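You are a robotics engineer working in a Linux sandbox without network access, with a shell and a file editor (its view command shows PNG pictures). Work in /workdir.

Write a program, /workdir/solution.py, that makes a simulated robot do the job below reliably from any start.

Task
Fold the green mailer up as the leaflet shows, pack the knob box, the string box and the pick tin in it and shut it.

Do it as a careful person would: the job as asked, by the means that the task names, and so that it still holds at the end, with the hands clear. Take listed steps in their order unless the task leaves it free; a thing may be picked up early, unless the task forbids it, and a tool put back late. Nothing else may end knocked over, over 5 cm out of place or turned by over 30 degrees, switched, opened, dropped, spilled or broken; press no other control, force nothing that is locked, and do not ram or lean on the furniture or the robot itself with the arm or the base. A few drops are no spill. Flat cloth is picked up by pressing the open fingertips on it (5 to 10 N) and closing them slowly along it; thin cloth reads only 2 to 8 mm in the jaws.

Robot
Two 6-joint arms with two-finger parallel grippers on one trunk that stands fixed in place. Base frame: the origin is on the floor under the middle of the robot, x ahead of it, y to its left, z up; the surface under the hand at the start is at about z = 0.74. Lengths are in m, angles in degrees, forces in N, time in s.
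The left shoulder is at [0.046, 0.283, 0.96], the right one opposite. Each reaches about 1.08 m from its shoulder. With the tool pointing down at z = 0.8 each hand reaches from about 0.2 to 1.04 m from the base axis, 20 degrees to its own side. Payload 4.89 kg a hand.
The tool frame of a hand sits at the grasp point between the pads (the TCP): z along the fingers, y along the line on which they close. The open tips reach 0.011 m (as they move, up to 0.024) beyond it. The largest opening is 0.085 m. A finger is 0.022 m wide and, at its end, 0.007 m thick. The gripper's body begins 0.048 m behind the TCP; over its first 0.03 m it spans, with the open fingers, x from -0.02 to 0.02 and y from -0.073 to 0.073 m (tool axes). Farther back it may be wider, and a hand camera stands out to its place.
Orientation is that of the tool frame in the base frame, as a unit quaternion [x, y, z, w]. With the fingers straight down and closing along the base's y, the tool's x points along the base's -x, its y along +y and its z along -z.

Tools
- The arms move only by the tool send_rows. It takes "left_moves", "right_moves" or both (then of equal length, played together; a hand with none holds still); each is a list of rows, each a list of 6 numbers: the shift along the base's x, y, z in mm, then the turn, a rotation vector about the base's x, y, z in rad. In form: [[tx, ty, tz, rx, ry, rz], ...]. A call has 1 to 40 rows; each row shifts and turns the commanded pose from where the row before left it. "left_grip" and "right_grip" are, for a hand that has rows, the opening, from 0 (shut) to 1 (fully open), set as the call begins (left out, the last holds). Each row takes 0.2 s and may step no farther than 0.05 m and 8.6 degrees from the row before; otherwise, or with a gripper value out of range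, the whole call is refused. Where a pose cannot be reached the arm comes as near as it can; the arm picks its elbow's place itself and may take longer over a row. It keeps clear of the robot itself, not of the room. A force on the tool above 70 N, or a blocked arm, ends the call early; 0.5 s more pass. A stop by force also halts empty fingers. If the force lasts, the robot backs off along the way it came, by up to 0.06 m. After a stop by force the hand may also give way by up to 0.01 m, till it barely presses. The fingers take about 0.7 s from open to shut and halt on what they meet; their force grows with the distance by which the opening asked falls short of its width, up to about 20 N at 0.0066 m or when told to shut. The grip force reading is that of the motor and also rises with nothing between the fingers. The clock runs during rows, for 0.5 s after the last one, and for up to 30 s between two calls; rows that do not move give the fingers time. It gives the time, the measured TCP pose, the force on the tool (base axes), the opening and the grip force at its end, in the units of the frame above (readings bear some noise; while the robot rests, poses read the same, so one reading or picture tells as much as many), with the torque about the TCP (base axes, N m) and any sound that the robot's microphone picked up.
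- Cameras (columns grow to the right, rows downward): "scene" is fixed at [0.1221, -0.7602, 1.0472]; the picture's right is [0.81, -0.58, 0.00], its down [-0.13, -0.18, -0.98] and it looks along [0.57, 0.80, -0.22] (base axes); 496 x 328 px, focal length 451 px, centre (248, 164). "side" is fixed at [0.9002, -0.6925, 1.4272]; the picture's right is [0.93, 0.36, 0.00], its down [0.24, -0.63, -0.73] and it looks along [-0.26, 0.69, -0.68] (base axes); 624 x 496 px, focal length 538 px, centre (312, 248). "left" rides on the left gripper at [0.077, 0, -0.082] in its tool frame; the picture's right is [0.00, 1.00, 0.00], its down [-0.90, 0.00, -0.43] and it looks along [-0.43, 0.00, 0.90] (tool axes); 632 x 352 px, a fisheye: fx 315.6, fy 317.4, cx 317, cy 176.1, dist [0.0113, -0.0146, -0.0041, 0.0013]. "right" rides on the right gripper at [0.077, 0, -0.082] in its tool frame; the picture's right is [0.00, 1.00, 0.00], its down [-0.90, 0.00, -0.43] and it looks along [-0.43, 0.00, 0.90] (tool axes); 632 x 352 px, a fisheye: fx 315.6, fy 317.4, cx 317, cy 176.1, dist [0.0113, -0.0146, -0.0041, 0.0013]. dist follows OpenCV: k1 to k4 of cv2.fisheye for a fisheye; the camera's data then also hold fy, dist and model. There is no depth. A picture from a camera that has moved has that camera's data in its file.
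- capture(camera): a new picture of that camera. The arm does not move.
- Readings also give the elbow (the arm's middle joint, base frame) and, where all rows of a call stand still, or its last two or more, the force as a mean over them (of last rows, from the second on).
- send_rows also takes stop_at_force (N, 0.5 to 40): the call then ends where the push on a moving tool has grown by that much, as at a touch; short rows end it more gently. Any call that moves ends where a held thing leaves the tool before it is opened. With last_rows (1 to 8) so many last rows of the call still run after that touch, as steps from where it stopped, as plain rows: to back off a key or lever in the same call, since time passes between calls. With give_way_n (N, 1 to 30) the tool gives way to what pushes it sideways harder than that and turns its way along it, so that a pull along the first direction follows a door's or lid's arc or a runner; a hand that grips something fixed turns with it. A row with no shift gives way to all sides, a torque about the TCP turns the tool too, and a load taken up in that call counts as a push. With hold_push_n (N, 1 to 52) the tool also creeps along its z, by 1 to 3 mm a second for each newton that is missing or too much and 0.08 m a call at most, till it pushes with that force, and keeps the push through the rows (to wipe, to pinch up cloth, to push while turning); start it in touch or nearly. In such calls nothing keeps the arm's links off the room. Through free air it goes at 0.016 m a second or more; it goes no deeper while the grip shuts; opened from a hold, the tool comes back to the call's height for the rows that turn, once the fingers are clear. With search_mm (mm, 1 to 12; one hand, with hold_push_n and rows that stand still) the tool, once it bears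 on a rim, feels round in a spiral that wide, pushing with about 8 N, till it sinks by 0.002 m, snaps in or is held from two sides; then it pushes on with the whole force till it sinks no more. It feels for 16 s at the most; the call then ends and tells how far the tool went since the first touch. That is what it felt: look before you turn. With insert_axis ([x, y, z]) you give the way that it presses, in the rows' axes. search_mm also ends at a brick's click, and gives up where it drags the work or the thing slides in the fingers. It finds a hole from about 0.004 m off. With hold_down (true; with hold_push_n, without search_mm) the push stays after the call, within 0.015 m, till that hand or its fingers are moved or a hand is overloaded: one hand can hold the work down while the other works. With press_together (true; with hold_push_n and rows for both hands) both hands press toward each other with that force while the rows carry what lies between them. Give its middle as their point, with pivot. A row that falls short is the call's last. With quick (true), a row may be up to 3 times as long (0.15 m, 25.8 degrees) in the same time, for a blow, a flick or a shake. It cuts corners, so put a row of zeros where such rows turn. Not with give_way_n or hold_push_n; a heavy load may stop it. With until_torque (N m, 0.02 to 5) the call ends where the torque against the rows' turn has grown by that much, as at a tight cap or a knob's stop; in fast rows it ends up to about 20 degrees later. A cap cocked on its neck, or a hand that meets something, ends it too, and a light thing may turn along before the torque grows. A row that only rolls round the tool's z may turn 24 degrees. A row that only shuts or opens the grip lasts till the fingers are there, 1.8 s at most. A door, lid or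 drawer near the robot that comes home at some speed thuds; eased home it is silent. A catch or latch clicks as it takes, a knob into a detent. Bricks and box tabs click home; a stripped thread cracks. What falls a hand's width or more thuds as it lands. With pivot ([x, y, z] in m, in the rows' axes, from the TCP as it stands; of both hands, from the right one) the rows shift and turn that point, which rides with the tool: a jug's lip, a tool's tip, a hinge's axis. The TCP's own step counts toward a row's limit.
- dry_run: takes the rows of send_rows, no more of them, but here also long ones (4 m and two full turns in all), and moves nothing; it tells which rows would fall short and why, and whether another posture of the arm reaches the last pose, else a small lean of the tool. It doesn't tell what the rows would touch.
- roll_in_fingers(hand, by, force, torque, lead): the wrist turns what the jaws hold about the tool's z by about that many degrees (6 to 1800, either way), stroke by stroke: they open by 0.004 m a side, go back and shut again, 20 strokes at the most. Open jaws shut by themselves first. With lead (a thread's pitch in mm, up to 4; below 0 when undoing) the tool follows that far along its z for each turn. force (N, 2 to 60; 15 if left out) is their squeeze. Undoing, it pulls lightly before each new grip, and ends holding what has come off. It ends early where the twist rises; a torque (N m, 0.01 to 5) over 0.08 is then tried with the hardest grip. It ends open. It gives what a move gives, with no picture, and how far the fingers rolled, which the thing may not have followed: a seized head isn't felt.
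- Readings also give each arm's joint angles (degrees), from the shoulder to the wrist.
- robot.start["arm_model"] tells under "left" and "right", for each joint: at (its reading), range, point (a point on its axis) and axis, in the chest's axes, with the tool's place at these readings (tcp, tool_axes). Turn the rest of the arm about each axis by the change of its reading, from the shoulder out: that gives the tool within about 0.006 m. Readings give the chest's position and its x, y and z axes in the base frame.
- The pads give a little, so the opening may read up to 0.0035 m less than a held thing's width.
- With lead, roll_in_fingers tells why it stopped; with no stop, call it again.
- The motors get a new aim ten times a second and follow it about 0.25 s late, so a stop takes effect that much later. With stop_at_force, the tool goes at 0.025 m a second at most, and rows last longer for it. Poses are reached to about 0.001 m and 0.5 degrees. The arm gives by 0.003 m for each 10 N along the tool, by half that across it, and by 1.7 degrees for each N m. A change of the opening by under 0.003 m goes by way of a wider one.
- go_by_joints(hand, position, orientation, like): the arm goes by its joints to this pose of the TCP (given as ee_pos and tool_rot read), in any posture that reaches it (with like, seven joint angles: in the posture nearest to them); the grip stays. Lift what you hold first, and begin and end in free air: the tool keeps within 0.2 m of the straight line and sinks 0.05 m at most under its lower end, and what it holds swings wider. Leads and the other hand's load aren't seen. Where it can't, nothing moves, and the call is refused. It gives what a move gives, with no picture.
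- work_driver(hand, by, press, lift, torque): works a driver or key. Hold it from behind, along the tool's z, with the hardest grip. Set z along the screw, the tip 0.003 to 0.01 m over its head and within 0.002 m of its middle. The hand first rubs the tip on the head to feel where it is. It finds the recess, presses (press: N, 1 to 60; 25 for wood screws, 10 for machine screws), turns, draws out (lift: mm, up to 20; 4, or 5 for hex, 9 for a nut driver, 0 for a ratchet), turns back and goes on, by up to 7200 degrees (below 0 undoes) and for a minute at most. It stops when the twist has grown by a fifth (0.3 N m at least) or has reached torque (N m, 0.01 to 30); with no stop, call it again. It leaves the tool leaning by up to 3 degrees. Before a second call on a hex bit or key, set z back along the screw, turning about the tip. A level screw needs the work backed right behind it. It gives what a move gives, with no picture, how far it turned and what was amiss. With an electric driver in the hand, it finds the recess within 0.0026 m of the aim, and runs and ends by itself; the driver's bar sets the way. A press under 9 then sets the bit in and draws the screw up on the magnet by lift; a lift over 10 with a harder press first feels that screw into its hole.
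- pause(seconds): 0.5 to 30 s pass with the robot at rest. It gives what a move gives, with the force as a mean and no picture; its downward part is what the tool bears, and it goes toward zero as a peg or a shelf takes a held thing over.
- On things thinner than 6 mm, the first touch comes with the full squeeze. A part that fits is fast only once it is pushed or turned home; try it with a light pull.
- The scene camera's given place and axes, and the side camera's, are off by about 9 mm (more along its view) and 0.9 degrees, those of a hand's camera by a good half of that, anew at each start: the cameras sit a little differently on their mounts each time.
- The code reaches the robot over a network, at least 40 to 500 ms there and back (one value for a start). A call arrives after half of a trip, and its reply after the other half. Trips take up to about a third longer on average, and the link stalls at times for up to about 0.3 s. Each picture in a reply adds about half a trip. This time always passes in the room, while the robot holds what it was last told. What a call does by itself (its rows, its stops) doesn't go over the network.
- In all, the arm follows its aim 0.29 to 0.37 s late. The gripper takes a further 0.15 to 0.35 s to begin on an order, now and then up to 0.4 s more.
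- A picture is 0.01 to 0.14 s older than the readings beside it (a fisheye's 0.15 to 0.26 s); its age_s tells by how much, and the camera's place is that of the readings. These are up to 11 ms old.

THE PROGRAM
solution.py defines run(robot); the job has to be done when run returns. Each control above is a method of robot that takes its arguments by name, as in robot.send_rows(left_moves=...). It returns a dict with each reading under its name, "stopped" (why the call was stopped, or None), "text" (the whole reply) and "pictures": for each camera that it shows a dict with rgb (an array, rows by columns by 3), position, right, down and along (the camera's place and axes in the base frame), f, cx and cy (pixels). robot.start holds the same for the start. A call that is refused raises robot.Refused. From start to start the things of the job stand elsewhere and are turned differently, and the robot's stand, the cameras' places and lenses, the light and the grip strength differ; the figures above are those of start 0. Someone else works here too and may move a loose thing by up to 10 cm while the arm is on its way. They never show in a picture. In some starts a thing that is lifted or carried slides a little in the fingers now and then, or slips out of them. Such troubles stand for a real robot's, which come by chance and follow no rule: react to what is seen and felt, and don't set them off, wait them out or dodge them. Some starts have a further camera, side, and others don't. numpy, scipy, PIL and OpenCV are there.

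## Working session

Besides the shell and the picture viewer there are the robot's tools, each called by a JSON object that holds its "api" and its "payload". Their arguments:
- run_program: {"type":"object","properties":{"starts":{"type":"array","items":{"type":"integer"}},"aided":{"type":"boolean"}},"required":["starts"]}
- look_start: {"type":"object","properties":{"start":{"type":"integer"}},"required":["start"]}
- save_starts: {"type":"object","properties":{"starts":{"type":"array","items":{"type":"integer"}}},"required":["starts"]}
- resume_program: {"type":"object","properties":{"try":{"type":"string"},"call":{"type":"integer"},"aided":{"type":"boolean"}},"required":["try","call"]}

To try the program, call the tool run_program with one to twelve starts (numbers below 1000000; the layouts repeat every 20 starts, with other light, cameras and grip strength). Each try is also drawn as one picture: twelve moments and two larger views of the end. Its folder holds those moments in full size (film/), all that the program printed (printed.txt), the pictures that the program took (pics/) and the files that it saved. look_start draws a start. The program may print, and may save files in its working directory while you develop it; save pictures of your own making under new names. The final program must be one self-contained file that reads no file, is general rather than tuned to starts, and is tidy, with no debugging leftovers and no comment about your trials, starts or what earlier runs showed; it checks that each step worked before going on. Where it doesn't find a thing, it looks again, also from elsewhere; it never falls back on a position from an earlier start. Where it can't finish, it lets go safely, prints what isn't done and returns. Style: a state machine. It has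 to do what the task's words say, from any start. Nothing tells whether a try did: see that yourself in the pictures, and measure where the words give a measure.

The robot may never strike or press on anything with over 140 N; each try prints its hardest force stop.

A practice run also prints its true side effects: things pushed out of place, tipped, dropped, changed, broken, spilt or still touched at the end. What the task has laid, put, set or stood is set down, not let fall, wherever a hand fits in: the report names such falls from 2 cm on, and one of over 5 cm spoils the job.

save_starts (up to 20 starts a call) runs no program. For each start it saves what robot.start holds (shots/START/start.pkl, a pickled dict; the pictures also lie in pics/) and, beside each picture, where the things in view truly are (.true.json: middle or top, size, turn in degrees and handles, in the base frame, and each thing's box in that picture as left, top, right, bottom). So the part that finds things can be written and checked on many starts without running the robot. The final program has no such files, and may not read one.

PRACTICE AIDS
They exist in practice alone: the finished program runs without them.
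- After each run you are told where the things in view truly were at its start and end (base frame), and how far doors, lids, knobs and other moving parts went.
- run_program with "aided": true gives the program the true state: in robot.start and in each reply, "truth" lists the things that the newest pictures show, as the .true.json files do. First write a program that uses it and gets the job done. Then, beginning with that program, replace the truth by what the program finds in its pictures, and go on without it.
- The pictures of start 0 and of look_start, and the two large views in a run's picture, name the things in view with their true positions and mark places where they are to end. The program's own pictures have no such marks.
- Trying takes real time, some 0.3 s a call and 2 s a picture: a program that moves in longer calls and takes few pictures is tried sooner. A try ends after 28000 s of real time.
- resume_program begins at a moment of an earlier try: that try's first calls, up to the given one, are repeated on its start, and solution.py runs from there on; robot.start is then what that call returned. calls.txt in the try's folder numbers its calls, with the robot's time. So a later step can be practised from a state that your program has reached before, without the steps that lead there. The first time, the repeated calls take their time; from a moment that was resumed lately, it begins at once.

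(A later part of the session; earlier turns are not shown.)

{"api": "run_program", "payload": {"starts": [100,102,103,109,112,114], "aided": true}}

```text
start 100: the program ran to its end; ended at 59 s after 29 calls; force stops 2, the hardest at 70 N; side effects: none; picture: runs/038_start100/film.png
truly, at the start (base frame, m): green mailer middle [0.695, -0.131, 0.741], turned 134.0 degrees; knob box middle [0.563, 0.145, 0.751], turned 85.0 degrees; green mailer inside top [0.692, -0.134, 0.743], turned 134.0 degrees; string box middle [0.674, 0.119, 0.749], turned 151.0 degrees; pick tin middle [0.766, 0.03, 0.748], turned 64.0 degrees; tailpiece middle [0.66, 0.22, 0.746], turned -93.0 degrees; thumbwheel middle [0.79, 0.21, 0.765], turned -90.0 degrees; saddle bridge middle [0.66, 0.283, 0.747], turned -87.0 degrees; dome knob middle [0.76, 0.283, 0.749], turned -90.0 degrees; thumbwheel middle [0.83, 0.21, 0.765], turned -90.0 degrees; dome knob middle [0.818, 0.283, 0.749], turned -90.0 degrees; thumbwheel block middle [0.83, 0.21, 0.754], turned -90.0 degrees; switch tip middle [0.87, 0.21, 0.763], turned -90.0 degrees; green mailer left lid wing middle [0.654, -0.322, 0.741], turned to 0.0 degrees (shut 90.0, open 0.0); dome knob middle [0.876, 0.283, 0.749], turned -90.0 degrees; green mailer left back ear middle [0.718, -0.271, 0.741], turned to 0.0 degrees (shut 90.0, open 0.0)
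truly, at the end (base frame, m): green mailer middle [0.607, -0.16, 0.742], turned 134.0 degrees; knob box middle [0.563, 0.145, 0.751], turned 85.0 degrees; green mailer inside top [0.604, -0.162, 0.743], turned 134.0 degrees; string box middle [0.674, 0.119, 0.749], turned 151.0 degrees; pick tin middle [0.766, 0.03, 0.748], turned 64.0 degrees; green mailer right front ear middle [0.582, -0.019, 0.742], turned to 0.0 degrees (shut 90.0, open 0.0); green mailer left lid wing middle [0.567, -0.351, 0.742], turned to 0.0 degrees (shut 90.0, open 0.0); green mailer right wall top middle [0.493, -0.043, 0.742], turned to -0.1 degrees (shut 90.0, open 0.0); green mailer right outer wall middle [0.516, -0.067, 0.742], turned to -0.0 degrees (shut 90.0, open 0.0); green mailer right inner wall middle [0.47, -0.02, 0.742], turned to 0.1 degrees (shut 90.0, open 0.0); green mailer tuck flap middle [0.436, -0.327, 0.742], turned to -0.0 degrees (shut 90.0, open 0.0); green mailer lid middle [0.491, -0.273, 0.742], turned to 0.0 degrees (shut 90.0, open 0.0); green mailer left back ear middle [0.631, -0.3, 0.742], turned to 0.0 degrees (shut 90.0, open 0.0); green mailer right back ear middle [0.467, -0.132, 0.742], turned to 0.0 degrees (shut 90.0, open 0.0); green mailer front wall middle [0.665, -0.102, 0.742], turned to 0.0 degrees (shut 90.0, open 0.0); green mailer back wall middle [0.548, -0.217, 0.742], turned to -0.0 degrees (shut 90.0, open 0.0)
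truly, parts that move: green mailer left lid wing turns from 90 (shut) to 0 (open) degrees: 0 at the start, 0 to 0 on the way, 0 at the end; green mailer left back ear turns from 90 (shut) to 0 (open) degrees: 0 at the start, 0 to 0 on the way, 0 at the end; green mailer lid turns from 90 (shut) to 0 (open) degrees: -0 at the start, -0 to -0 on the way, 0 at the end; green mailer tuck flap turns from 90 (shut) to 0 (open) degrees: -0 at the start, -0 to -0 on the way, -0 at the end; green mailer right lid wing turns from 90 (shut) to 0 (open) degrees: 0 at the start, 0 to 0 on the way, 0 at the end; green mailer right inner wall turns from 90 (shut) to 0 (open) degrees: -0 at the start, -0 to 0.1 on the way, 0.1 at the end; green mailer right wall top turns from 90 (shut) to 0 (open) degrees: -0 at the start, -0.1 to -0 on the way, -0.1 at the end; green mailer right front ear turns from 90 (shut) to 0 (open) degrees: -0 at the start, -0 to -0 on the way, 0 at the end
Could not turn the mailer to the robot: a move was stopped (stopped in row 13 (right hand): the force on the tool passed its limit at 70 N (the readings are from after the stop); the commanded pose is now the measured one).
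Could not turn the mailer to the robot: a move was stopped (stopped in row 3 (right hand): the force on the tool passed its limit at 70 N (the readings are from after the stop); the commanded pose is now the measured one).
stop

start 102: the program ran to its end; ended at 59 s after 34 calls; force stops 2, the hardest at 70 N; side effects: none; picture: runs/038_start102/film.png
truly, at the start (base frame, m): green mailer middle [0.721, -0.076, 0.741], turned 75.0 degrees; knob box middle [0.962, -0.126, 0.751], turned -82.0 degrees; green mailer inside top [0.717, -0.074, 0.743], turned 75.0 degrees; string box middle [0.679, 0.175, 0.749], turned 74.0 degrees; pick tin middle [0.913, 0.027, 0.748], turned -16.0 degrees; green mailer left inner wall middle [0.67, -0.265, 0.741], turned to -0.0 degrees (shut 90.0, open 0.0); green mailer left wall top middle [0.679, -0.233, 0.741], turned to -0.0 degrees (shut 90.0, open 0.0); green mailer left outer wall middle [0.687, -0.2, 0.741], turned to -0.0 degrees (shut 90.0, open 0.0); green mailer left front ear middle [0.768, -0.21, 0.741], turned to -0.0 degrees (shut 90.0, open 0.0); leaflet middle [0.978, -0.326, 0.888], turned -135.0 degrees; green mailer left back ear middle [0.613, -0.168, 0.741], turned to 0.0 degrees (shut 90.0, open 0.0); green mailer right lid wing middle [0.592, 0.072, 0.741], turned to 0.0 degrees (shut 90.0, open 0.0); green mailer right back ear middle [0.673, 0.059, 0.741], turned to 0.0 degrees (shut 90.0, open 0.0); green mailer left lid wing middle [0.536, -0.139, 0.741], turned to 0.0 degrees (shut 90.0, open 0.0); green mailer right inner wall middle [0.772, 0.114, 0.741], turned to -0.0 degrees (shut 90.0, open 0.0); green mailer front wall middle [0.8, -0.097, 0.741], turned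 to 0.0 degrees (shut 90.0, open 0.0)
truly, at the end (base frame, m): green mailer middle [0.624, -0.155, 0.742], turned 24.0 degrees; knob box middle [0.962, -0.126, 0.751], turned -82.0 degrees; green mailer inside top [0.622, -0.152, 0.743], turned 24.0 degrees; string box middle [0.679, 0.175, 0.749], turned 74.0 degrees; pick tin middle [0.913, 0.027, 0.748], turned -16.0 degrees; green mailer left front ear middle [0.55, -0.277, 0.742], turned to -0.0 degrees (shut 90.0, open 0.0); green mailer right lid wing middle [0.657, 0.038, 0.742], turned to 0.0 degrees (shut 90.0, open 0.0); green mailer left wall top middle [0.476, -0.222, 0.742], turned to 0.6 degrees (shut 90.0, open 0.0); green mailer left outer wall middle [0.506, -0.208, 0.742], turned to 0.1 degrees (shut 90.0, open 0.0); green mailer left inner wall middle [0.446, -0.236, 0.743], turned to 1.0 degrees (shut 90.0, open 0.0); green mailer tuck flap middle [0.526, 0.063, 0.742], turned to 0.1 degrees (shut 90.0, open 0.0); green mailer lid middle [0.557, -0.007, 0.742], turned to 0.0 degrees (shut 90.0, open 0.0); green mailer right back ear middle [0.698, -0.033, 0.742], turned to 0.0 degrees (shut 90.0, open 0.0); green mailer left back ear middle [0.484, -0.13, 0.742], turned to 0.0 degrees (shut 90.0, open 0.0); green mailer front wall middle [0.658, -0.23, 0.742], turned to 0.0 degrees (shut 90.0, open 0.0); green mailer back wall middle [0.59, -0.08, 0.742], turned to -0.1 degrees (shut 90.0, open 0.0)
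truly, parts that move: green mailer left inner wall turns from 90 (shut) to 0 (open) degrees: -0 at the start, -0 to 1.1 on the way, 1 at the end; green mailer left wall top turns from 90 (shut) to 0 (open) degrees: -0 at the start, -0 to 1.2 on the way, 0.6 at the end; green mailer left outer wall turns from 90 (shut) to 0 (open) degrees: -0 at the start, -0 to 0.5 on the way, 0.1 at the end; green mailer left front ear turns from 90 (shut) to 0 (open) degrees: -0 at the start, -0.1 to 1.3 on the way, -0 at the end; green mailer left back ear turns from 90 (shut) to 0 (open) degrees: 0 at the start, 0 to 0 on the way, 0 at the end; green mailer right lid wing turns from 90 (shut) to 0 (open) degrees: 0 at the start, 0 to 0.4 on the way, 0 at the end; green mailer right back ear turns from 90 (shut) to 0 (open) degrees: 0 at the start, 0 to 0.1 on the way, 0 at the end; green mailer left lid wing turns from 90 (shut) to 0 (open) degrees: 0 at the start, 0 to 0 on the way, 0 at the end
Could not turn the mailer to the robot: a move was stopped (stopped in row 17 (left hand): the force on the tool passed its limit at 70 N (the readings are from after the stop); the commanded pose is now the measured one).
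Could not turn the mailer to the robot: a move was stopped (stopped in row 10 (left hand): the force on the tool passed its limit at 70 N (the readings are from after the stop); the commanded pose is now the measured one).
stop

start 103: the program ran to its end; ended at 99 s after 60 calls; force stops 1, the hardest at 70 N; side effects: none; picture: runs/038_start103/film.png
truly, at the start (base frame, m): green mailer middle [0.614, -0.218, 0.741], turned -22.0 degrees; knob box middle [0.462, 0.085, 0.751], turned -78.0 degrees; green mailer inside top [0.616, -0.214, 0.743], turned -22.0 degrees; string box middle [0.442, 0.206, 0.749], turned -22.0 degrees; pick tin middle [0.8, 0.121, 0.748], turned 50.0 degrees; tailpiece middle [0.56, 0.27, 0.746], turned -93.0 degrees; thumbwheel middle [0.69, 0.26, 0.765], turned -90.0 degrees; saddle bridge middle [0.56, 0.333, 0.747], turned -87.0 degrees; green mailer front wall middle [0.584, -0.293, 0.741], turned to 0.0 degrees (shut 90.0, open 0.0); green mailer right front ear middle [0.693, -0.336, 0.741], turned to -0.0 degrees (shut 90.0, open 0.0); dome knob middle [0.66, 0.333, 0.749], turned -90.0 degrees; thumbwheel middle [0.73, 0.26, 0.765], turned -90.0 degrees; green mailer right outer wall middle [0.734, -0.266, 0.741], turned to -0.0 degrees (shut 90.0, open 0.0); thumbwheel block middle [0.73, 0.26, 0.754], turned -90.0 degrees; green mailer right wall top middle [0.765, -0.278, 0.741], turned to -0.0 degrees (shut 90.0, open 0.0); dome knob middle [0.718, 0.333, 0.749], turned -90.0 degrees
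truly, at the end (base frame, m): green mailer middle [0.568, -0.197, 0.742], turned -67.0 degrees; knob box middle [0.558, 0.195, 0.751], turned 4.0 degrees; green mailer inside top [0.572, -0.195, 0.743], turned -67.0 degrees; string box middle [0.437, 0.257, 0.749], turned 4.0 degrees; pick tin middle [0.8, 0.121, 0.748], turned 50.0 degrees; green mailer right front ear middle [0.54, -0.336, 0.742], turned to -0.0 degrees (shut 90.0, open 0.0); green mailer left back ear middle [0.597, -0.057, 0.742], turned to 0.0 degrees (shut 90.0, open 0.0); green mailer right wall top middle [0.632, -0.347, 0.742], turned to 0.2 degrees (shut 90.0, open 0.0); green mailer right outer wall middle [0.619, -0.316, 0.742], turned to -0.0 degrees (shut 90.0, open 0.0); green mailer left wall top middle [0.505, -0.047, 0.742], turned to 0.0 degrees (shut 90.0, open 0.0); green mailer left outer wall middle [0.518, -0.078, 0.742], turned to -0.0 degrees (shut 90.0, open 0.0); green mailer right inner wall middle [0.645, -0.377, 0.742], turned to 0.0 degrees (shut 90.0, open 0.0); green mailer left inner wall middle [0.492, -0.017, 0.742], turned to 0.0 degrees (shut 90.0, open 0.0); green mailer left lid wing middle [0.675, -0.033, 0.742], turned to 0.1 degrees (shut 90.0, open 0.0); green mailer right back ear middle [0.689, -0.273, 0.742], turned to 0.0 degrees (shut 90.0, open 0.0); green mailer front wall middle [0.493, -0.229, 0.742], turned to 0.0 degrees (shut 90.0, open 0.0)
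truly, parts that move: green mailer front wall turns from 90 (shut) to 0 (open) degrees: 0 at the start, -0.4 to 0 on the way, 0 at the end; green mailer right front ear turns from 90 (shut) to 0 (open) degrees: -0 at the start, -0.1 to -0 on the way, -0 at the end; green mailer right outer wall turns from 90 (shut) to 0 (open) degrees: -0 at the start, -0 to -0 on the way, -0 at the end; green mailer right wall top turns from 90 (shut) to 0 (open) degrees: -0 at the start, -0 to 0.2 on the way, 0.2 at the end; green mailer left front ear turns from 90 (shut) to 0 (open) degrees: -0 at the start, -0 to 0.1 on the way, 0.1 at the end; green mailer left wall top turns from 90 (shut) to 0 (open) degrees: -0 at the start, -0 to -0 on the way, 0 at the end; green mailer left outer wall turns from 90 (shut) to 0 (open) degrees: -0 at the start, -0 to -0 on the way, -0 at the end; green mailer left inner wall turns from 90 (shut) to 0 (open) degrees: -0 at the start, -0 to -0 on the way, 0 at the end
Could not make room for the work: the string box is not where it was put.
Could not turn the mailer to the robot: a move was stopped (stopped in row 8 (left hand): the force on the tool passed its limit at 70 N (the readings are from after the stop); the commanded pose is now the measured one).
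stop

start 109: the program ran to its end; ended at 127 s after 67 calls; force stops 2, the hardest at 70 N; side effects: none; picture: runs/038_start109/film.png
truly, at the start (base frame, m): green mailer middle [0.539, -0.17, 0.741], turned 50.0 degrees; knob box middle [0.555, 0.136, 0.751], turned -38.0 degrees; green mailer inside top [0.536, -0.168, 0.743], turned 50.0 degrees; string box middle [0.799, 0.172, 0.749], turned -91.0 degrees; pick tin middle [0.726, 0.119, 0.748], turned -3.0 degrees; thumbwheel middle [0.74, 0.31, 0.765], turned -90.0 degrees; thumbwheel middle [0.78, 0.31, 0.765], turned -90.0 degrees; tailpiece middle [0.61, 0.32, 0.746], turned -93.0 degrees; thumbwheel block middle [0.78, 0.31, 0.754], turned -90.0 degrees; switch tip middle [0.82, 0.31, 0.763], turned -90.0 degrees; dome knob middle [0.71, 0.383, 0.749], turned -90.0 degrees; saddle bridge middle [0.61, 0.383, 0.747], turned -87.0 degrees; dome knob middle [0.768, 0.383, 0.749], turned -90.0 degrees; green mailer left front ear middle [0.524, -0.312, 0.741], turned to -0.0 degrees (shut 90.0, open 0.0); green mailer right inner wall middle [0.665, -0.021, 0.741], turned to -0.0 degrees (shut 90.0, open 0.0); dome knob middle [0.826, 0.383, 0.749], turned -90.0 degrees
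truly, at the end (base frame, m): green mailer middle [0.513, -0.181, 0.742], turned 8.0 degrees; knob box middle [0.578, 0.176, 0.751], turned 4.0 degrees; green mailer inside top [0.513, -0.177, 0.743], turned 8.0 degrees; string box middle [0.799, 0.172, 0.749], turned -91.0 degrees; pick tin middle [0.726, 0.119, 0.748], turned -3.0 degrees; green mailer left front ear middle [0.407, -0.276, 0.742], turned to -0.0 degrees (shut 90.0, open 0.0); green mailer right lid wing middle [0.6, -0.005, 0.742], turned to 0.0 degrees (shut 90.0, open 0.0); green mailer left wall top middle [0.352, -0.202, 0.742], turned to 0.8 degrees (shut 90.0, open 0.0); green mailer left outer wall middle [0.385, -0.198, 0.742], turned to -0.0 degrees (shut 90.0, open 0.0); green mailer left inner wall middle [0.319, -0.206, 0.743], turned to 1.0 degrees (shut 90.0, open 0.0); green mailer tuck flap middle [0.482, 0.057, 0.742], turned to 0.2 degrees (shut 90.0, open 0.0); green mailer lid middle [0.492, -0.02, 0.742], turned to -0.0 degrees (shut 90.0, open 0.0); green mailer right back ear middle [0.619, -0.085, 0.742], turned to 0.0 degrees (shut 90.0, open 0.0); green mailer left back ear middle [0.386, -0.116, 0.742], turned to 0.0 degrees (shut 90.0, open 0.0); green mailer front wall middle [0.524, -0.262, 0.742], turned to 0.2 degrees (shut 90.0, open 0.0); green mailer back wall middle [0.503, -0.099, 0.742], turned to -0.0 degrees (shut 90.0, open 0.0)
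truly, parts that move: green mailer left front ear turns from 90 (shut) to 0 (open) degrees: -0 at the start, -0 to 1.3 on the way, -0 at the end; green mailer right inner wall turns from 90 (shut) to 0 (open) degrees: -0 at the start, -0 to -0 on the way, -0 at the end; green mailer front wall turns from 90 (shut) to 0 (open) degrees: 0 at the start, 0 to 1.3 on the way, 0.2 at the end; green mailer left outer wall turns from 90 (shut) to 0 (open) degrees: -0 at the start, -0.1 to -0 on the way, -0 at the end; green mailer left wall top turns from 90 (shut) to 0 (open) degrees: -0 at the start, -0 to 1.3 on the way, 0.8 at the end; green mailer left inner wall turns from 90 (shut) to 0 (open) degrees: -0 at the start, -0 to 1.2 on the way, 1 at the end; green mailer left back ear turns from 90 (shut) to 0 (open) degrees: 0 at the start, 0 to 0 on the way, 0 at the end; green mailer right lid wing turns from 90 (shut) to 0 (open) degrees: 0 at the start, 0 to 0.4 on the way, 0 at the end
Could not make room for the work: the knob box left the fingers.
Could not make room for the work: the knob box left the fingers.
Could not turn the mailer to the robot: a move was stopped (stopped in row 7 (left hand): the force on the tool passed its limit at 70 N (the readings are from after the stop); the commanded pose is now the measured one).
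Could not turn the mailer to the robot: a move was stopped (stopped in row 13 (left hand): the force on the tool passed its limit at 70 N (the readings are from after the stop); the commanded pose is now the measured one).
stop

start 112: the program ran to its end; ended at 79 s after 45 calls; force stops 2, the hardest at 70 N; side effects: none; picture: runs/038_start112/film.png
truly, at the start (base frame, m): green mailer middle [0.691, -0.154, 0.741], turned 108.0 degrees; knob box middle [0.805, 0.001, 0.751], turned 169.0 degrees; green mailer inside top [0.687, -0.156, 0.743], turned 108.0 degrees; string box middle [0.387, 0.073, 0.749], turned 78.0 degrees; pick tin middle [0.778, 0.086, 0.748], turned 147.0 degrees; thumbwheel middle [0.74, 0.26, 0.765], turned -90.0 degrees; tailpiece middle [0.61, 0.27, 0.746], turned -93.0 degrees; green mailer left lid wing middle [0.571, -0.309, 0.741], turned to 0.0 degrees (shut 90.0, open 0.0); green mailer lid middle [0.536, -0.205, 0.741], turned to -0.0 degrees (shut 90.0, open 0.0); thumbwheel middle [0.78, 0.26, 0.765], turned -90.0 degrees; green mailer tuck flap middle [0.464, -0.229, 0.741], turned to -0.0 degrees (shut 90.0, open 0.0); saddle bridge middle [0.61, 0.333, 0.747], turned -87.0 degrees; dome knob middle [0.71, 0.333, 0.749], turned -90.0 degrees; green mailer left back ear middle [0.651, -0.291, 0.741], turned to 0.0 degrees (shut 90.0, open 0.0); thumbwheel block middle [0.78, 0.26, 0.754], turned -90.0 degrees; green mailer back wall middle [0.613, -0.18, 0.741], turned to -0.0 degrees (shut 90.0, open 0.0)
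truly, at the end (base frame, m): green mailer middle [0.532, -0.156, 0.742], turned 128.0 degrees; knob box middle [0.805, 0.001, 0.751], turned 169.0 degrees; green mailer inside top [0.529, -0.158, 0.743], turned 128.0 degrees; string box middle [0.407, 0.236, 0.749], turned -176.0 degrees; pick tin middle [0.778, 0.086, 0.748], turned 147.0 degrees; green mailer left lid wing middle [0.471, -0.342, 0.742], turned to 0.0 degrees (shut 90.0, open 0.0); green mailer right front ear middle [0.523, -0.014, 0.742], turned to 0.0 degrees (shut 90.0, open 0.0); green mailer right wall top middle [0.432, -0.027, 0.742], turned to 0.1 degrees (shut 90.0, open 0.0); green mailer right outer wall middle [0.452, -0.054, 0.742], turned to 0.0 degrees (shut 90.0, open 0.0); green mailer right inner wall middle [0.411, -0.001, 0.742], turned to 0.1 degrees (shut 90.0, open 0.0); green mailer tuck flap middle [0.343, -0.303, 0.742], turned to 0.4 degrees (shut 90.0, open 0.0); green mailer lid middle [0.404, -0.256, 0.742], turned to -0.0 degrees (shut 90.0, open 0.0); green mailer left back ear middle [0.54, -0.298, 0.742], turned to 0.5 degrees (shut 90.0, open 0.0); green mailer right back ear middle [0.396, -0.113, 0.742], turned to 0.0 degrees (shut 90.0, open 0.0); green mailer back wall middle [0.467, -0.206, 0.742], turned to -0.0 degrees (shut 90.0, open 0.0); green mailer front wall middle [0.596, -0.105, 0.742], turned to 0.1 degrees (shut 90.0, open 0.0)
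truly, parts that move: green mailer left lid wing turns from 90 (shut) to 0 (open) degrees: 0 at the start, 0 to 1.3 on the way, 0 at the end; green mailer lid turns from 90 (shut) to 0 (open) degrees: -0 at the start, -0 to -0 on the way, -0 at the end; green mailer tuck flap turns from 90 (shut) to 0 (open) degrees: -0 at the start, -0 to 0.4 on the way, 0.4 at the end; green mailer left back ear turns from 90 (shut) to 0 (open) degrees: 0 at the start, 0 to 0.6 on the way, 0.5 at the end; green mailer back wall turns from 90 (shut) to 0 (open) degrees: -0 at the start, -0.1 to -0 on the way, -0 at the end; green mailer right inner wall turns from 90 (shut) to 0 (open) degrees: -0 at the start, -0 to 0.1 on the way, 0.1 at the end; green mailer right wall top turns from 90 (shut) to 0 (open) degrees: -0 at the start, -0 to 0.1 on the way, 0.1 at the end; green mailer right outer wall turns from 90 (shut) to 0 (open) degrees: -0 at the start, -0 to 0.2 on the way, 0 at the end
Could not turn the mailer to the robot: a move was stopped (stopped in row 15 (right hand): the force on the tool passed its limit at 70 N (the readings are from after the stop); the commanded pose is now the measured one).
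Could not turn the mailer to the robot: a move was stopped (stopped in row 9 (right hand): the force on the tool passed its limit at 70 N (the readings are from after the stop); the commanded pose is now the measured one).
stop

start 114: the program ran to its end; ended at 317 s after 170 calls; force stops 0; side effects: none; picture: runs/038_start114/film.png
truly, at the start (base frame, m): green mailer middle [0.493, -0.163, 0.741], turned -82.0 degrees; knob box middle [0.46, 0.191, 0.751], turned -141.0 degrees; green mailer inside top [0.497, -0.163, 0.743], turned -82.0 degrees; string box middle [0.725, 0.044, 0.749], turned 26.0 degrees; pick tin middle [0.622, 0.09, 0.748], turned 115.0 degrees; dome knob middle [0.71, 0.283, 0.749], turned -90.0 degrees; thumbwheel middle [0.74, 0.21, 0.765], turned -90.0 degrees; dome knob middle [0.768, 0.283, 0.749], turned -90.0 degrees; saddle bridge middle [0.61, 0.283, 0.747], turned -87.0 degrees; thumbwheel middle [0.78, 0.21, 0.765], turned -90.0 degrees; tailpiece middle [0.61, 0.22, 0.746], turned -93.0 degrees; thumbwheel block middle [0.78, 0.21, 0.754], turned -90.0 degrees; dome knob middle [0.826, 0.283, 0.749], turned -90.0 degrees; switch tip middle [0.82, 0.21, 0.763], turned -90.0 degrees; guitar body middle [0.703, 0.543, 0.772], turned -90.0 degrees; green mailer right wall top middle [0.516, -0.325, 0.741], turned to -0.0 degrees (shut 90.0, open 0.0)
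truly, at the end (base frame, m): green mailer middle [0.51, -0.215, 0.762], turned -92.0 degrees; knob box middle [0.46, 0.191, 0.751], turned -141.0 degrees; green mailer inside top [0.514, -0.215, 0.762], turned -92.0 degrees; string box middle [0.725, 0.044, 0.749], turned 26.0 degrees; pick tin middle [0.622, 0.09, 0.748], turned 115.0 degrees; green mailer left front ear middle [0.468, -0.098, 0.814], turned to -29.4 degrees (shut 90.0, open 0.0); green mailer right front ear middle [0.456, -0.326, 0.815], turned to -36.6 degrees (shut 90.0, open 0.0); green mailer right inner wall middle [0.502, -0.41, 0.764], turned to -0.0 degrees (shut 90.0, open 0.0); green mailer left inner wall middle [0.518, -0.019, 0.762], turned to 1.1 degrees (shut 90.0, open 0.0); green mailer left wall top middle [0.516, -0.052, 0.762], turned to -1.5 degrees (shut 90.0, open 0.0); green mailer right wall top middle [0.503, -0.378, 0.763], turned to -0.0 degrees (shut 90.0, open 0.0); green mailer left outer wall middle [0.515, -0.086, 0.762], turned to -0.0 degrees (shut 90.0, open 0.0); green mailer right outer wall middle [0.504, -0.344, 0.763], turned to 0.9 degrees (shut 90.0, open 0.0); green mailer right back ear middle [0.581, -0.335, 0.742], turned to 0.1 degrees (shut 90.0, open 0.0); green mailer left back ear middle [0.591, -0.101, 0.742], turned to 0.3 degrees (shut 90.0, open 0.0); green mailer front wall middle [0.474, -0.213, 0.811], turned to 88.2 degrees (shut 90.0, open 0.0)
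truly, parts that move: green mailer right wall top turns from 90 (shut) to 0 (open) degrees: -0 at the start, -0 to -0 on the way, -0 at the end; green mailer right outer wall turns from 90 (shut) to 0 (open) degrees: -0 at the start, -0 to 1 on the way, 0.9 at the end; green mailer right inner wall turns from 90 (shut) to 0 (open) degrees: -0 at the start, -0 to -0 on the way, -0 at the end; green mailer right back ear turns from 90 (shut) to 0 (open) degrees: 0 at the start, 0 to 0.2 on the way, 0.1 at the end; green mailer right front ear turns from 90 (shut) to 0 (open) degrees: -0 at the start, -74.7 to -0 on the way, -36.6 at the end; green mailer left inner wall turns from 90 (shut) to 0 (open) degrees: -0 at the start, -0 to 6.1 on the way, 1.1 at the end; green mailer front wall turns from 90 (shut) to 0 (open) degrees: 0 at the start, 0 to 160.2 on the way, 88.2 at the end; green mailer left wall top turns from 90 (shut) to 0 (open) degrees: -0 at the start, -3.9 to -0 on the way, -1.5 at the end
Could not fold up the back wall: the mailer cannot be made out.
Could not fold up the back wall: the back wall does not stand.
stop
```

```bash
cd /workdir; for r in 100 103; do grep -A22 "turn the mailer to the robot 0" runs/038_start$r/log.txt | cut -c1-220 | grep -v PIC; done; grep -B6 "FAIL the" runs/038_start109/log.txt runs/038_start103/log.txt -h | cut -c1-200
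```

```text
== 11 22s turn the mailer to the robot 0
12 place_blank1080/look_at_blank/views_from L[639.8  16.9 232.3] F[ 0.  -0.4 -0.1] w85.3 R[ 638.4 -326.7  230.3] F[ 0.3  0.6 -0.2] w85.2
15 place_blank1091/slide_blank L[634.4  34.2  11.8] F[ 0.  -0.2 -0.6] w0.0 R[ 611.4 -354.8   15. ] F[ 0.2  0.4 -0.1] w0.1
16 place_blank1091/slide_blank L[634.7  37.2   0.5] F[ 0.   0.3 -0.1] w0.0 R[ 610.1 -358.2   -0.1] F[ 0.5 -0.1 -0.1] w0.1
19 place_blank1091/slide_blank/press L[635.3  37.7  -0.1] F[-0.7 -0.5  1.4] w0.0 R[ 609.4 -357.4   -0. ] F[ 0.  -0.3  2.5] w0.1
20 place_blank1091/slide_blank L[513.4 -15.8   3. ] F[-0.4 -0.1 -1.4] w0.0 R[ 514.2 -395.9   -0.1] F[0.5 1.5 2.5] w0.1 stops so far: 1, the hardest at 70 N stopped in row 13 (right hand): the force on the tool passed its
!! FAIL a move was stopped (stopped in row 13 (right hand): the force on the tool passed its limit at 70 N (the readings are from after the stop); the commanded pose is now the measured one)
21 back_off929 L[514.5 -16.9  84.9] F[-0.1  0.   0.1] w10.0  stops so far: 1, the hardest at 70 N
22 back_off929  R[ 514.6 -394.8   86.3] F[-0.2 -0.   0.3] w9.8 stops so far: 1, the hardest at 70 N
== 22 43s turn the mailer to the robot 1
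23 place_blank1080/look_at_blank/views_from L[641.3  15.8 227.3] F[-0.2  0.   0.1] w10.0 R[ 636.3 -323.9  229.5] F[-0.2  0.3  0.6] w9.8 stops so far: 1, the hardest at 70 N
26 place_blank1091/slide_blank L[544.7   5.9  15.9] F[ 0.3 -0.3 -0.3] w0.1 R[ 527.5 -388.4   15.3] F[ 0.3 -0.  -0.4] w0.0 stops so far: 1, the hardest at 70 N
27 place_blank1091/slide_blank L[545.5   6.6   2.8] F[ 0.6 -0.3 -0.8] w0.1 R[ 524.1 -385.8    0.6] F[-1.4 -0.5  6.1] w0.0 stops so far: 2, the hardest at 70 N stopped in row 3 (right hand): the force on the tool passed i
!! FAIL a move was stopped (stopped in row 3 (right hand): the force on the tool passed its limit at 70 N (the readings are from after the stop); the commanded pose is now the measured one)
28 back_off929 L[546.7   7.3  84.7] F[-0.3  0.1  0.1] w10.2  stops so far: 2, the hardest at 70 N
29 back_off929  R[ 522.4 -386.    83.2] F[ 0.1  0.2 -0.1] w10.1 stops so far: 2, the hardest at 70 N
== 29 59s turn the mailer to the robot 2
== 37 62s turn the mailer to the robot 0
38 place_blank1080/look_at_blank/views_from L[629.  -14.6 228.2] F[-0.3 -0.5  0.2] w52.2 R[ 630.1 -355.9  229.3] F[0.7 0.7 0.2] w85.1
41 place_blank1091/slide_blank L[596.2  21.2  16.3] F[ 0.5 -0.  -0.4] w0.0 R[ 737.1 -339.5   15. ] F[ 0.3 -0.   0. ] w0.1
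42 place_blank1091/slide_blank L[598.3  23.6  -0. ] F[ 0.2 -0.2  0.3] w0.0 R[ 737.8 -343.     0.1] F[ 0.2 -0.  -0.2] w0.1
45 place_blank1091/slide_blank/press L[598.3  23.6  -0. ] F[-0.2  0.1  2.5] w0.0 R[ 738.2 -343.    -0.1] F[-0.8  0.5  2.3] w0.1
46 place_blank1091/slide_blank L[705.5 -48.    2.5] F[ 3.8 -1.4 10.5] w0.0 R[ 439.1 -312.     2.4] F[ 4.3 -1.7 11.6] w0.1
47 place_blank1091/slide_blank L[705.7 -44.2   2.5] F[-0.7 -3.7  9.5] w0.0 R[ 431.7 -316.7    0.2] F[ 0.6 -0.4  0.6] w0.1
48 place_blank1091/slide_blank L[704.  -42.4  40.7] F[ 0.7 -0.1 -0.3] w0.0 R[ 431.8 -316.6   40.6] F[0.9 0.2 0.3] w0.1
49 place_blank1080/look_at_blank/views_from L[528.1  16.5 228.2] F[-0.9  0.2  0.1] w0.0 R[ 525.1 -326.3  231.5] F[-0.1  0.5  0.7] w0.1
52 place_blank1091/slide_blank L[513.3  10.8  15.1] F[ 0.5 -0.5 -0.3] w0.0 R[ 501.4 -338.7   12.9] F[ 0.3 -0.  -0.3] w0.1
53 place_blank1091/slide_blank L[509.4   7.8   1.5] F[ 0.  -0.  -0.3] w0.0 R[ 497.7 -341.5    0.5] F[ 0.4 -0.1  0.3] w0.1
56 place_blank1091/slide_blank/press L[509.2   7.7   0.4] F[ 0.1 -0.3 -0.1] w0.0 R[ 497.3 -342.4   -0.4] F[-0.7 -0.3  2.3] w0.1
57 place_blank1091/slide_blank/press L[509.2   7.7  -0.1] F[-0.  -0.   1.5] w0.0 R[ 497.3 -342.4   -0.4] F[-0.9 -0.1  2.9] w0.1
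58 place_blank1091/slide_blank L[572.  -25.   -0.1] F[-2.4  0.6  4.4] w0.0 R[ 567.3 -357.6    3. ] F[-1.5  0.4  2.5] w0.1 stops so far: 1, the hardest at 70 N stopped in row 8 (left hand): the force on the tool passed it
!! FAIL a move was stopped (stopped in row 8 (left hand): the force on the tool passed its limit at 70 N (the readings are from after the stop); the commanded pose is now the measured one)
   item score (0.94, 0.87)
14 clear_space1064/pick/settle L[552.5 138.6  32.3] F[ 0.2  0.2 -0.1] w60.3 
15 clear_space1064/pick/settle L[550.8 138.8  10.4] F[-0.1  0.  -0.2] w60.3 
16 clear_space1064/pick/set_grip L[550.9 138.7  10.6] F[-0.4  0.2  1.8] w44.0 
17 clear_space1064/pick/carry L[551.9 138.   49.8] F[-0.2  0.  -0.3] w44.0 
18 clear_space1066/carry L[569.8 171.3  50.8] F[-0.5  0.3  0.9] w0.2  stopped in row 7 (left hand): the held thing left the tool; the commanded pose is now the measured one
!! FAIL the knob box left the fingers
--
23 PIC left knob box[559. 141. 751. -33.   0.]
   item score (0.97, 0.86)
24 clear_space1064/pick/settle L[556.5 143.9  34.7] F[ 0.1 -0.3 -0.2] w60.8 
25 clear_space1064/pick/settle L[555.7 142.2   8.3] F[0.2 0.1 0.3] w60.8 
26 clear_space1064/pick/set_grip L[555.7 142.2   8.7] F[-0.1 -0.2  0.1] w44.1 
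27 clear_space1064/pick/carry L[554.8 142.4  46.7] F[-0.1  0.3  0.5] w0.3  stopped in row 4 (left hand): the held thing left the tool; the commanded pose is now the measured one
!! FAIL the knob box left the fingers
--
18 clear_space1066/carry L[431.4 253.2  14.5] F[ 0.3 -0.2 -0.6] w45.9 
19 clear_space1067/set_down/carry L[433.3 256.8   3.3] F[-0.6  0.3  6. ] w45.9  stopped in row 7 (left hand): the force on the tool changed by as much as was asked; the commanded pose now lies on the 
20 clear_space1067/set_down/carry/renew_holds  R[ 479.9 -430.4  300.2] F[-0.9 -0.2  0.1] w85.1
21 clear_space1067/set_down/set_grip L[433.3 256.8   3.3] F[0.1 0.1 0.1] w54.0 
22 clear_space1069 L[432.1 256.8  89.7] F[-0.6 -0.1  0.5] w54.0 
23 PIC left string box[437. 257. 749.   4.   0.]
!! FAIL the string box is not where it was put
```

```bash
cd /workdir; sed -n '/bend the tuck flap 0/,$p' runs/038_start114/log.txt | grep -v "/press" | cut -c1-190
```

```text
== 73 118s bend the tuck flap 0
76 bend_tuck1192/hold/release L[-2.2 32.2 70.5] F[-0.3  0.   0. ] w0.0 
77 bend_tuck1192/hold L[-24.6 142.1  16.5] F[0.2 0.2 0. ] w0.0 
78 bend_tuck1192/hold/settle L[-24.6 139.7   5.1] F[-0.1  0.8  1.3] w0.0 
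84 PIC right
  SEE 84 r [0.86, 0.88] [ 0.4 -1.6  0.3] rFE=-34(-37) TF=-1
85 bend_tuck1195 (lF[ 0.5 -8.1 35.3]) R[178.6 265.5  92.3] F[0.4 0.8 0.2] w0.2
86 bend_tuck1196/lift_edge/hop (lF[-0.7 -7.  35.4]) R[  2.4 284.3  10. ] F[ 0.2  0.5 -0.2] w0.2
87 bend_tuck1196/lift_edge/settle (lF[-0.6 -7.2 35.2]) R[ -0.  281.9  -0.3] F[-0.1 -0.2  0.1] w0.2
96 bend_tuck1196/lift_edge (lF[-0.6 -6.8 35.2]) R[  0.1 254.6  44.4] F[-0.4 10.   6.9] w0.2
97 bend_tuck1196/lift_edge (lF[-0.7 -6.9 35.1]) R[  0.5 278.8  39.3] F[0.2 0.2 0.2] w0.2
98 bend_tuck1197 (lF[-0.9 -6.7 35.6]) R[179.6 265.9  90.4] F[-0.1 -0.4 -0.8] w0.2
99 bend_tuck1198/inspect/settle (lF[-0.4 -6.5 34.9]) R[190.6 -32.  125.2] F[ 0.2 -0.9 -0.2] w0.2
100 PIC right TF=24.3
  SEE 100 r [0.87, 0.88] [-0.8 -1.8  0.4] rFE=-34(-37) TF=24
103 bend_tuck1202 (lF[ 3.  -1.6 37.3]) R[  0.3 287.8  44.2] F[-0.4 -0.1  0.3] w0.2
104 bend_tuck1203 (lF[ 1.1 -2.  37.7]) R[  0.3 224.6  39.5] F[-0.6  2.9  1.7] w0.2
105 bend_tuck1205 (lF[ 1.6 -2.7 37.4]) R[178.8 267.   89.1] F[ 0.1 -0.2  0.6] w0.2
106 bend_tuck1206/inspect/settle (lF[ 1.8 -1.9 37.4]) R[191.1 -30.  125.4] F[-0.1 -0.7  0.3] w0.2
107 PIC right TF=44.3
  SEE 107 r [0.87, 0.88] [-0.5 -1.6  0.4] rFE=-34(-37) TF=44
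== 107 184s raise the back wall 0
110 raise_back1216/hold/release L[-25.2 138.5  70.3] F[-0.2 -0.1  0.3] w0.0 
111 raise_back1216/hold L[-14.8  -8.4  17.7] F[ 0.1  0.4 -0.1] w0.0 
112 raise_back1216/hold/settle L[-14.3  -7.5   6.4] F[0.4 0.3 2. ] w0.0 
119 PIC right green mailer[ -0.5  -2.6 741.    0.4   0. ]
  SEE 119 r [0.84, 0.88] [-0.1 -1.3  0.2] rFE=-34(-37) B=-0
120 raise_back1219 (lF[ 0.3 -1.8 36.5]) R[  2.  279.3  39.2] F[-0.  -0.5 -0.2] w0.2
121 raise_back1220 (lF[-1.3 -2.2 37.2]) R[  1.2  56.8 173.9] F[0.5 0.8 1.2] w0.2
122 raise_back1220 (lF[-0.8 -1.9 36.5]) R[  1.2  56.9 173.9] F[1.  1.2 2.4] w0.2
123 raise_back1221 (lF[-1.  -2.3 36.5]) R[ -0.1 173.  133.7] F[0.4 2.2 2.2] w0.2
124 raise_back1222 (lF[ 0.5 -2.6 36.9]) R[  0.4 217.4 148.8] F[-0.5 -0.2  0.1] w0.2
125 raise_back1223 (lF[-1.4 -2.  36.1]) R[210.9  28.6 140.4] F[ 0.  -0.8  0.3] w0.2
126 raise_back1224/inspect/settle (lF[-1.1 -1.8 36.8]) R[190.8 -29.3 125.7] F[-0.5 -0.1  0.1] w0.2
127 PIC right B=31.0
  SEE 127 r [0.88, 0.9] [-0.6 -1.4  0.2] rFE=-34(-37) B=32
== 127 227s fold up the back wall 0
130 fold_back1234/hold/release L[-13.2  -8.3  67.7] F[-0.4  0.   0.1] w0.0 
131 fold_back1234/hold L[-151.1    0.6   18.2] F[ 0.6  0.2 -0.3] w85.3 
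132 fold_back1234/hold/settle L[-150.5   -0.1   10.2] F[-2.7 -1.5 10.6] w85.3 
136 PIC right green mailer[ -8.5   0.1 758.   -1.8  18. ] lFE=-29.3 F=88.3
137 fold_back1235/inspect/settle (lF[ 0.4 -2.5 33.6]) R[229.7 -50.  218.7] F[-0.5 -0.7  0.3] w0.2
138 PIC right B=28.0
  SEE 138 r [0.19, 0.49, 0.44, 0.27, 0.28, 0.39] [  0.3 -12.   -0.7] F=92(88) lFE=-35(-29) TF=57(44) B=7(28)
!! FAIL the mailer cannot be made out
139 back_off929 (lF[ 0.3 -2.6 34. ]) R[229.8 -50.3 218.5] F[-0.  -0.1  0.2] w10.4
140 back_off932 (lF[ 0.8 -2.7 33.8]) R[229.8 -50.3 218.5] F[0.1 0.1 0.2] w10.4
141 back_off934/stand_by/settle (lF[ 0.2 -2.6 33.8]) R[189.9 -29.3 125.8] F[-0.   0.6 -0.3] w0.0
144 back_off934/stand_by/release L[-205.4  -10.6   70.8] F[-0.1 -0.5  0.1] w85.0 
145 back_off934/stand_by/settle L[-189.   -30.3  124.1] F[0.1 0.  0. ] w0.0 
== 145 260s fold up the back wall 1
146 fold_back1234/hold L[-149.5   -0.1   17.5] F[ 0.1  0.4 -0.1] w85.2 
147 fold_back1234/hold/settle L[-150.6   -0.1    8.9] F[ 0.2 -2.6  8.2] w85.5 
152 PIC right green mailer[  4.8  -1.2 751.   -3.7   9. ] lT=-3.5 lO=-3.6 lI=6.1
  SEE 152 r [0.55, 0.58] [-0.1 -6.   0.5] F=100(88) rFE=-40(-37) lFE=-37(-29) TF=56(44) B=21(28)
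153 fold_back1237 (lF[ 0.6 -2.5 34.8]) R[ 18.9 -54.1  90.7] F[-0.2 -0.3 -0.1] w0.0
154 fold_back1239 (lF[ 0.8 -2.5 35.1]) R[20.7 19.3 40.7] F[-0.3  0.1 -0.1] w0.0
155 fold_back1241/crease (lF[ 0.8 -2.5 35.3]) R[20.  17.6 34.1] F[ 0.1 -0.2 -0.1] w0.0
156 fold_back1241/crease (lF[ 0.9 -2.4 34.7]) R[20.1 14.8 28.3] F[ 0.2  0.2 -0.1] w0.0
157 fold_back1241/crease (lF[ 0.8 -2.5 35.1]) R[19.7 12.5 22.7] F[0.  0.1 0.1] w0.0
158 fold_back1241/crease (lF[ 0.8 -2.4 34.7]) R[19.8 10.  18.5] F[ 0.  -0.1  0.1] w0.0
159 fold_back1242 (lF[ 0.  -1.2 35.4]) R[201.3  60.1 234.5] F[ 0.3  0.5 -0.8] w0.0
160 fold_back1245/inspect/settle (lF[ 1.  -2.1 34.6]) R[187.9 -29.9 126.1] F[ 0.2 -0.1 -0.3] w0.0
161 PIC right lO=-4.8
162 fold_back1245/inspect/settle (lF[ 0.7 -2.3 34.8]) R[231.2 -49.6 221.1] F[ 0.1 -1.2  0.4] w0.0
163 PIC right B=22.5 LID=-2.1
  SEE 163 r [0.58, 0.55, 0.62, 0.61] [ 0.6 -6.5  0.4] F=100(88) rFE=-49(-37) lFE=-44(-29) TF=54(44) B=20(22) LID=-12(-2) rBE=-32(0) lBE=-27(0)
!! FAIL the back wall does not stand
164 back_off929 (lF[ 0.9 -1.9 34.9]) R[231.5 -49.2 220.3] F[ 0.   0.3 -0. ] w10.0
165 back_off932 (lF[ 1.  -2.4 34.9]) R[230.  -50.1 219.7] F[ 0.  -0.1 -0.1] w10.0
166 back_off934/stand_by/settle (lF[ 1.2 -2.2 34.7]) R[190.7 -29.2 125.2] F[-0.   0.6  0.1] w0.1
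169 back_off934/stand_by/release L[-205.1  -10.6   71.4] F[-0.5 -0.3  0.4] w85.1 
170 back_off934/stand_by/settle L[-190.4  -28.3  123. ] F[-0.1  0.2 -0.1] w0.3 
== 170 317s fold up the back wall 2
```

```bash
cd /workdir; sed -n 20,55p work/st.py | cut -c1-260; cat work/e_full.py | cut -c1-200 | head -30; ls runs/038_start103/pics | sed -n 20,30p | tr '\n' ' '
```

```text
def sidehold(g,s,z=40):
    g.hold(hands(s)[0],150*s,0,ori((28*s,0),(s,0)),36,z=z,w=85)
def prelift(g):
    g.move(right=[([180,-100,90],None),([180,267,90],None)])
    g.unhold('left'); g.hold('left',-25,140,ori((-25,-5)),38,(0,-8),z=20)
    R=ori()
    g.edge('right',(0,267),(0,-1),54.5,R,17,50)
    g.servo('left',(0,-2,38))
    f=lambda a,r:onflap([0,212.3,1.5],[0,1,0],[0,0,1],a,r,R)
    g.move(right=[([0,286,45],R),([0,284,17],R),([0,270,17],R),([0,256,29],R),([0,242,37],R),f(92,38)],step=6,rest=3,tag='tf'); g.look('left')
    g.move(right=[([0,270,38],R)],step=8); g.look('left')
    g.unhold('left'); g.hold('left',-15,-8,ori((-25,-12)),38,(0,-2),z=20); g.look('left',True)
def walls(g):
    R=ori(); H=np.array([0,51.6,1.5])
    def lift(a):
        return (H+Rot.from_euler('x',a,degrees=True).apply([0,168,36])+[0,11,0],R)
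    g.move(right=[lift(0)]+[lift(a) for a in np.linspace(5,80,16)],step=8,tag='lift',rest=3); g.look('left')
    g.move(right=[lift(a) for a in np.linspace(75,38,8)]); g.rel('right',[0,45,15],step=8); g.look('left')
    g.unhold('left'); sidehold(g,-1); g.look('left',True)
    R1=ori((10,10)); R2=ori((10,24))
    f=lambda a,r,R:onflap(H+[20,0,0],[0,1,0],[0,0,1],a,r,R)
    c=lambda a:(H+[20,161*np.cos(np.radians(a))+9,161*np.sin(np.radians(a))-22],R1)
    g.move(right=[([20,230,120],R1),c(22)]+[c(a) for a in np.linspace(30,80,8)]+[f(a,138,R1) for a in np.linspace(88,143,9)],tag='over',rest=3); g.look('left')
    g.move(right=[f(143-6*t,138-88*t,mix(R1,R2,1.5*t)) for t in np.linspace(0,1,12)],tag='slid',rest=3)
    crease(g,'right',1); g.look('left')
    g.move(right=[f(137,50+88*t,mix(R1,R2,1.5*(1-t))) for t in np.linspace(0,1,8)]+[f(a,138,R1) for a in np.linspace(130,80,8)]+[([20,95,235],None),([200,60,235],None),([220,-40,100],None)]); g.look('left',True)
def front(g):
    g.hold('left',0,32,ori((-25,5)),38,(0,8))
    g.edge('right',(28,-111.8),(0,1),60.2,ori(),18,50)
    g.servo('left',(0,3,38))
    R=ori((15,0))
    g.move(right=[([60,-138,50],R),([60,-135,20],R)])
    H=[60,-51.6,1.5]; f=lambda a,r:onflap(H,[0,-1,0],[0,0,1],a,r,R)
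    g.move(right=[([60,-115,20],None),([60,-100,32],None),([60,-85,42],None)]+[f(a,50) for a in np.linspace(80,137,9)],step=8,rest=3)
    crease(g,'right',-1); g.look('left')
    g.move(right=[f(a,46) for a in np.linspace(140,75,8)]+[([60,-110,60],None)]); g.look('left',True)
def run(robot):
    g=Rig(robot)
    front(g); prelift(g); walls(g); ears(g,1)
    sidehold(g,1,60); g.unhold('left'); g.look('right',True); ears(g,-1); seat(g,-1)
    g.move(left=[([-35,-30,90],ori((-8,-24)))])
    g.hold('left',-35,-8,ori((-8,-18)),35,(-4,0),z=66); g.unhold('right'); g.look('right',True)
    side(g,1)
    g.unhold('left')
    g.move(left=[([-35,-15,66],ori((-8,-24))),([-35,-30,90],None),([-200,-30,90],ori())])
    g.move(right=[([150,-30,90],ori((8,-24))),([32,-30,90],None)])
    g.hold('right',32,-8,ori((8,-18)),35,(4,0),z=66); g.look('left',True)
    side(g,-1)
    g.unhold('right'); g.move(left=[([-220,-60,120],ori())],right=[([32,-15,66],ori((8,-24))),([32,-30,90],None),([220,-60,120],ori())]); g.look('side',True)
    pinch(g,-1); g.look('side',True); wing(g,1)
    pinch(g,1); unpinch(g,-1); g.look('side',True); wing(g,-1,180)
    g.move(left=[([-190,-20,110],ori((-25,0),(-1,0)))]); rimhold(g,-1); unpinch(g,1); g.look('side',True)
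    shut(g)
011_right.png 015_left.json 015_left.png 028_left.json 028_left.png 034_left.json 034_left.png 046_left.json 046_left.png 049_right.json 049_right.png 
```

```bash
cd /workdir; grep -E "^13[2-6] " runs/038_start114/log.txt | cut -c1-160; for r in runs/0[23]*_start14; do f=$(ls $r/log.txt $r/printed.txt 2>/dev/null| head -1); grep -q "lift" $f && echo $r; done; 
```

```text
132 fold_back1234/hold/settle L[-150.5   -0.1   10.2] F[-2.7 -1.5 10.6] w85.3 
133 fold_back1234/hold/press L[-150.4   -0.1    8.8] F[-1.5 -2.8 20.4] w85.3 
134 fold_back1234/hold/press L[-150.3   -0.2    8. ] F[-1.4 -3.7 26.5] w86.1 
135 fold_back1234/hold/press L[-150.3   -0.1    7.7] F[ 0.1 -2.7 33.6] w86.1 
136 PIC right green mailer[ -8.5   0.1 758.   -1.8  18. ] lFE=-29.3 F=88.3
runs/033_start14
```

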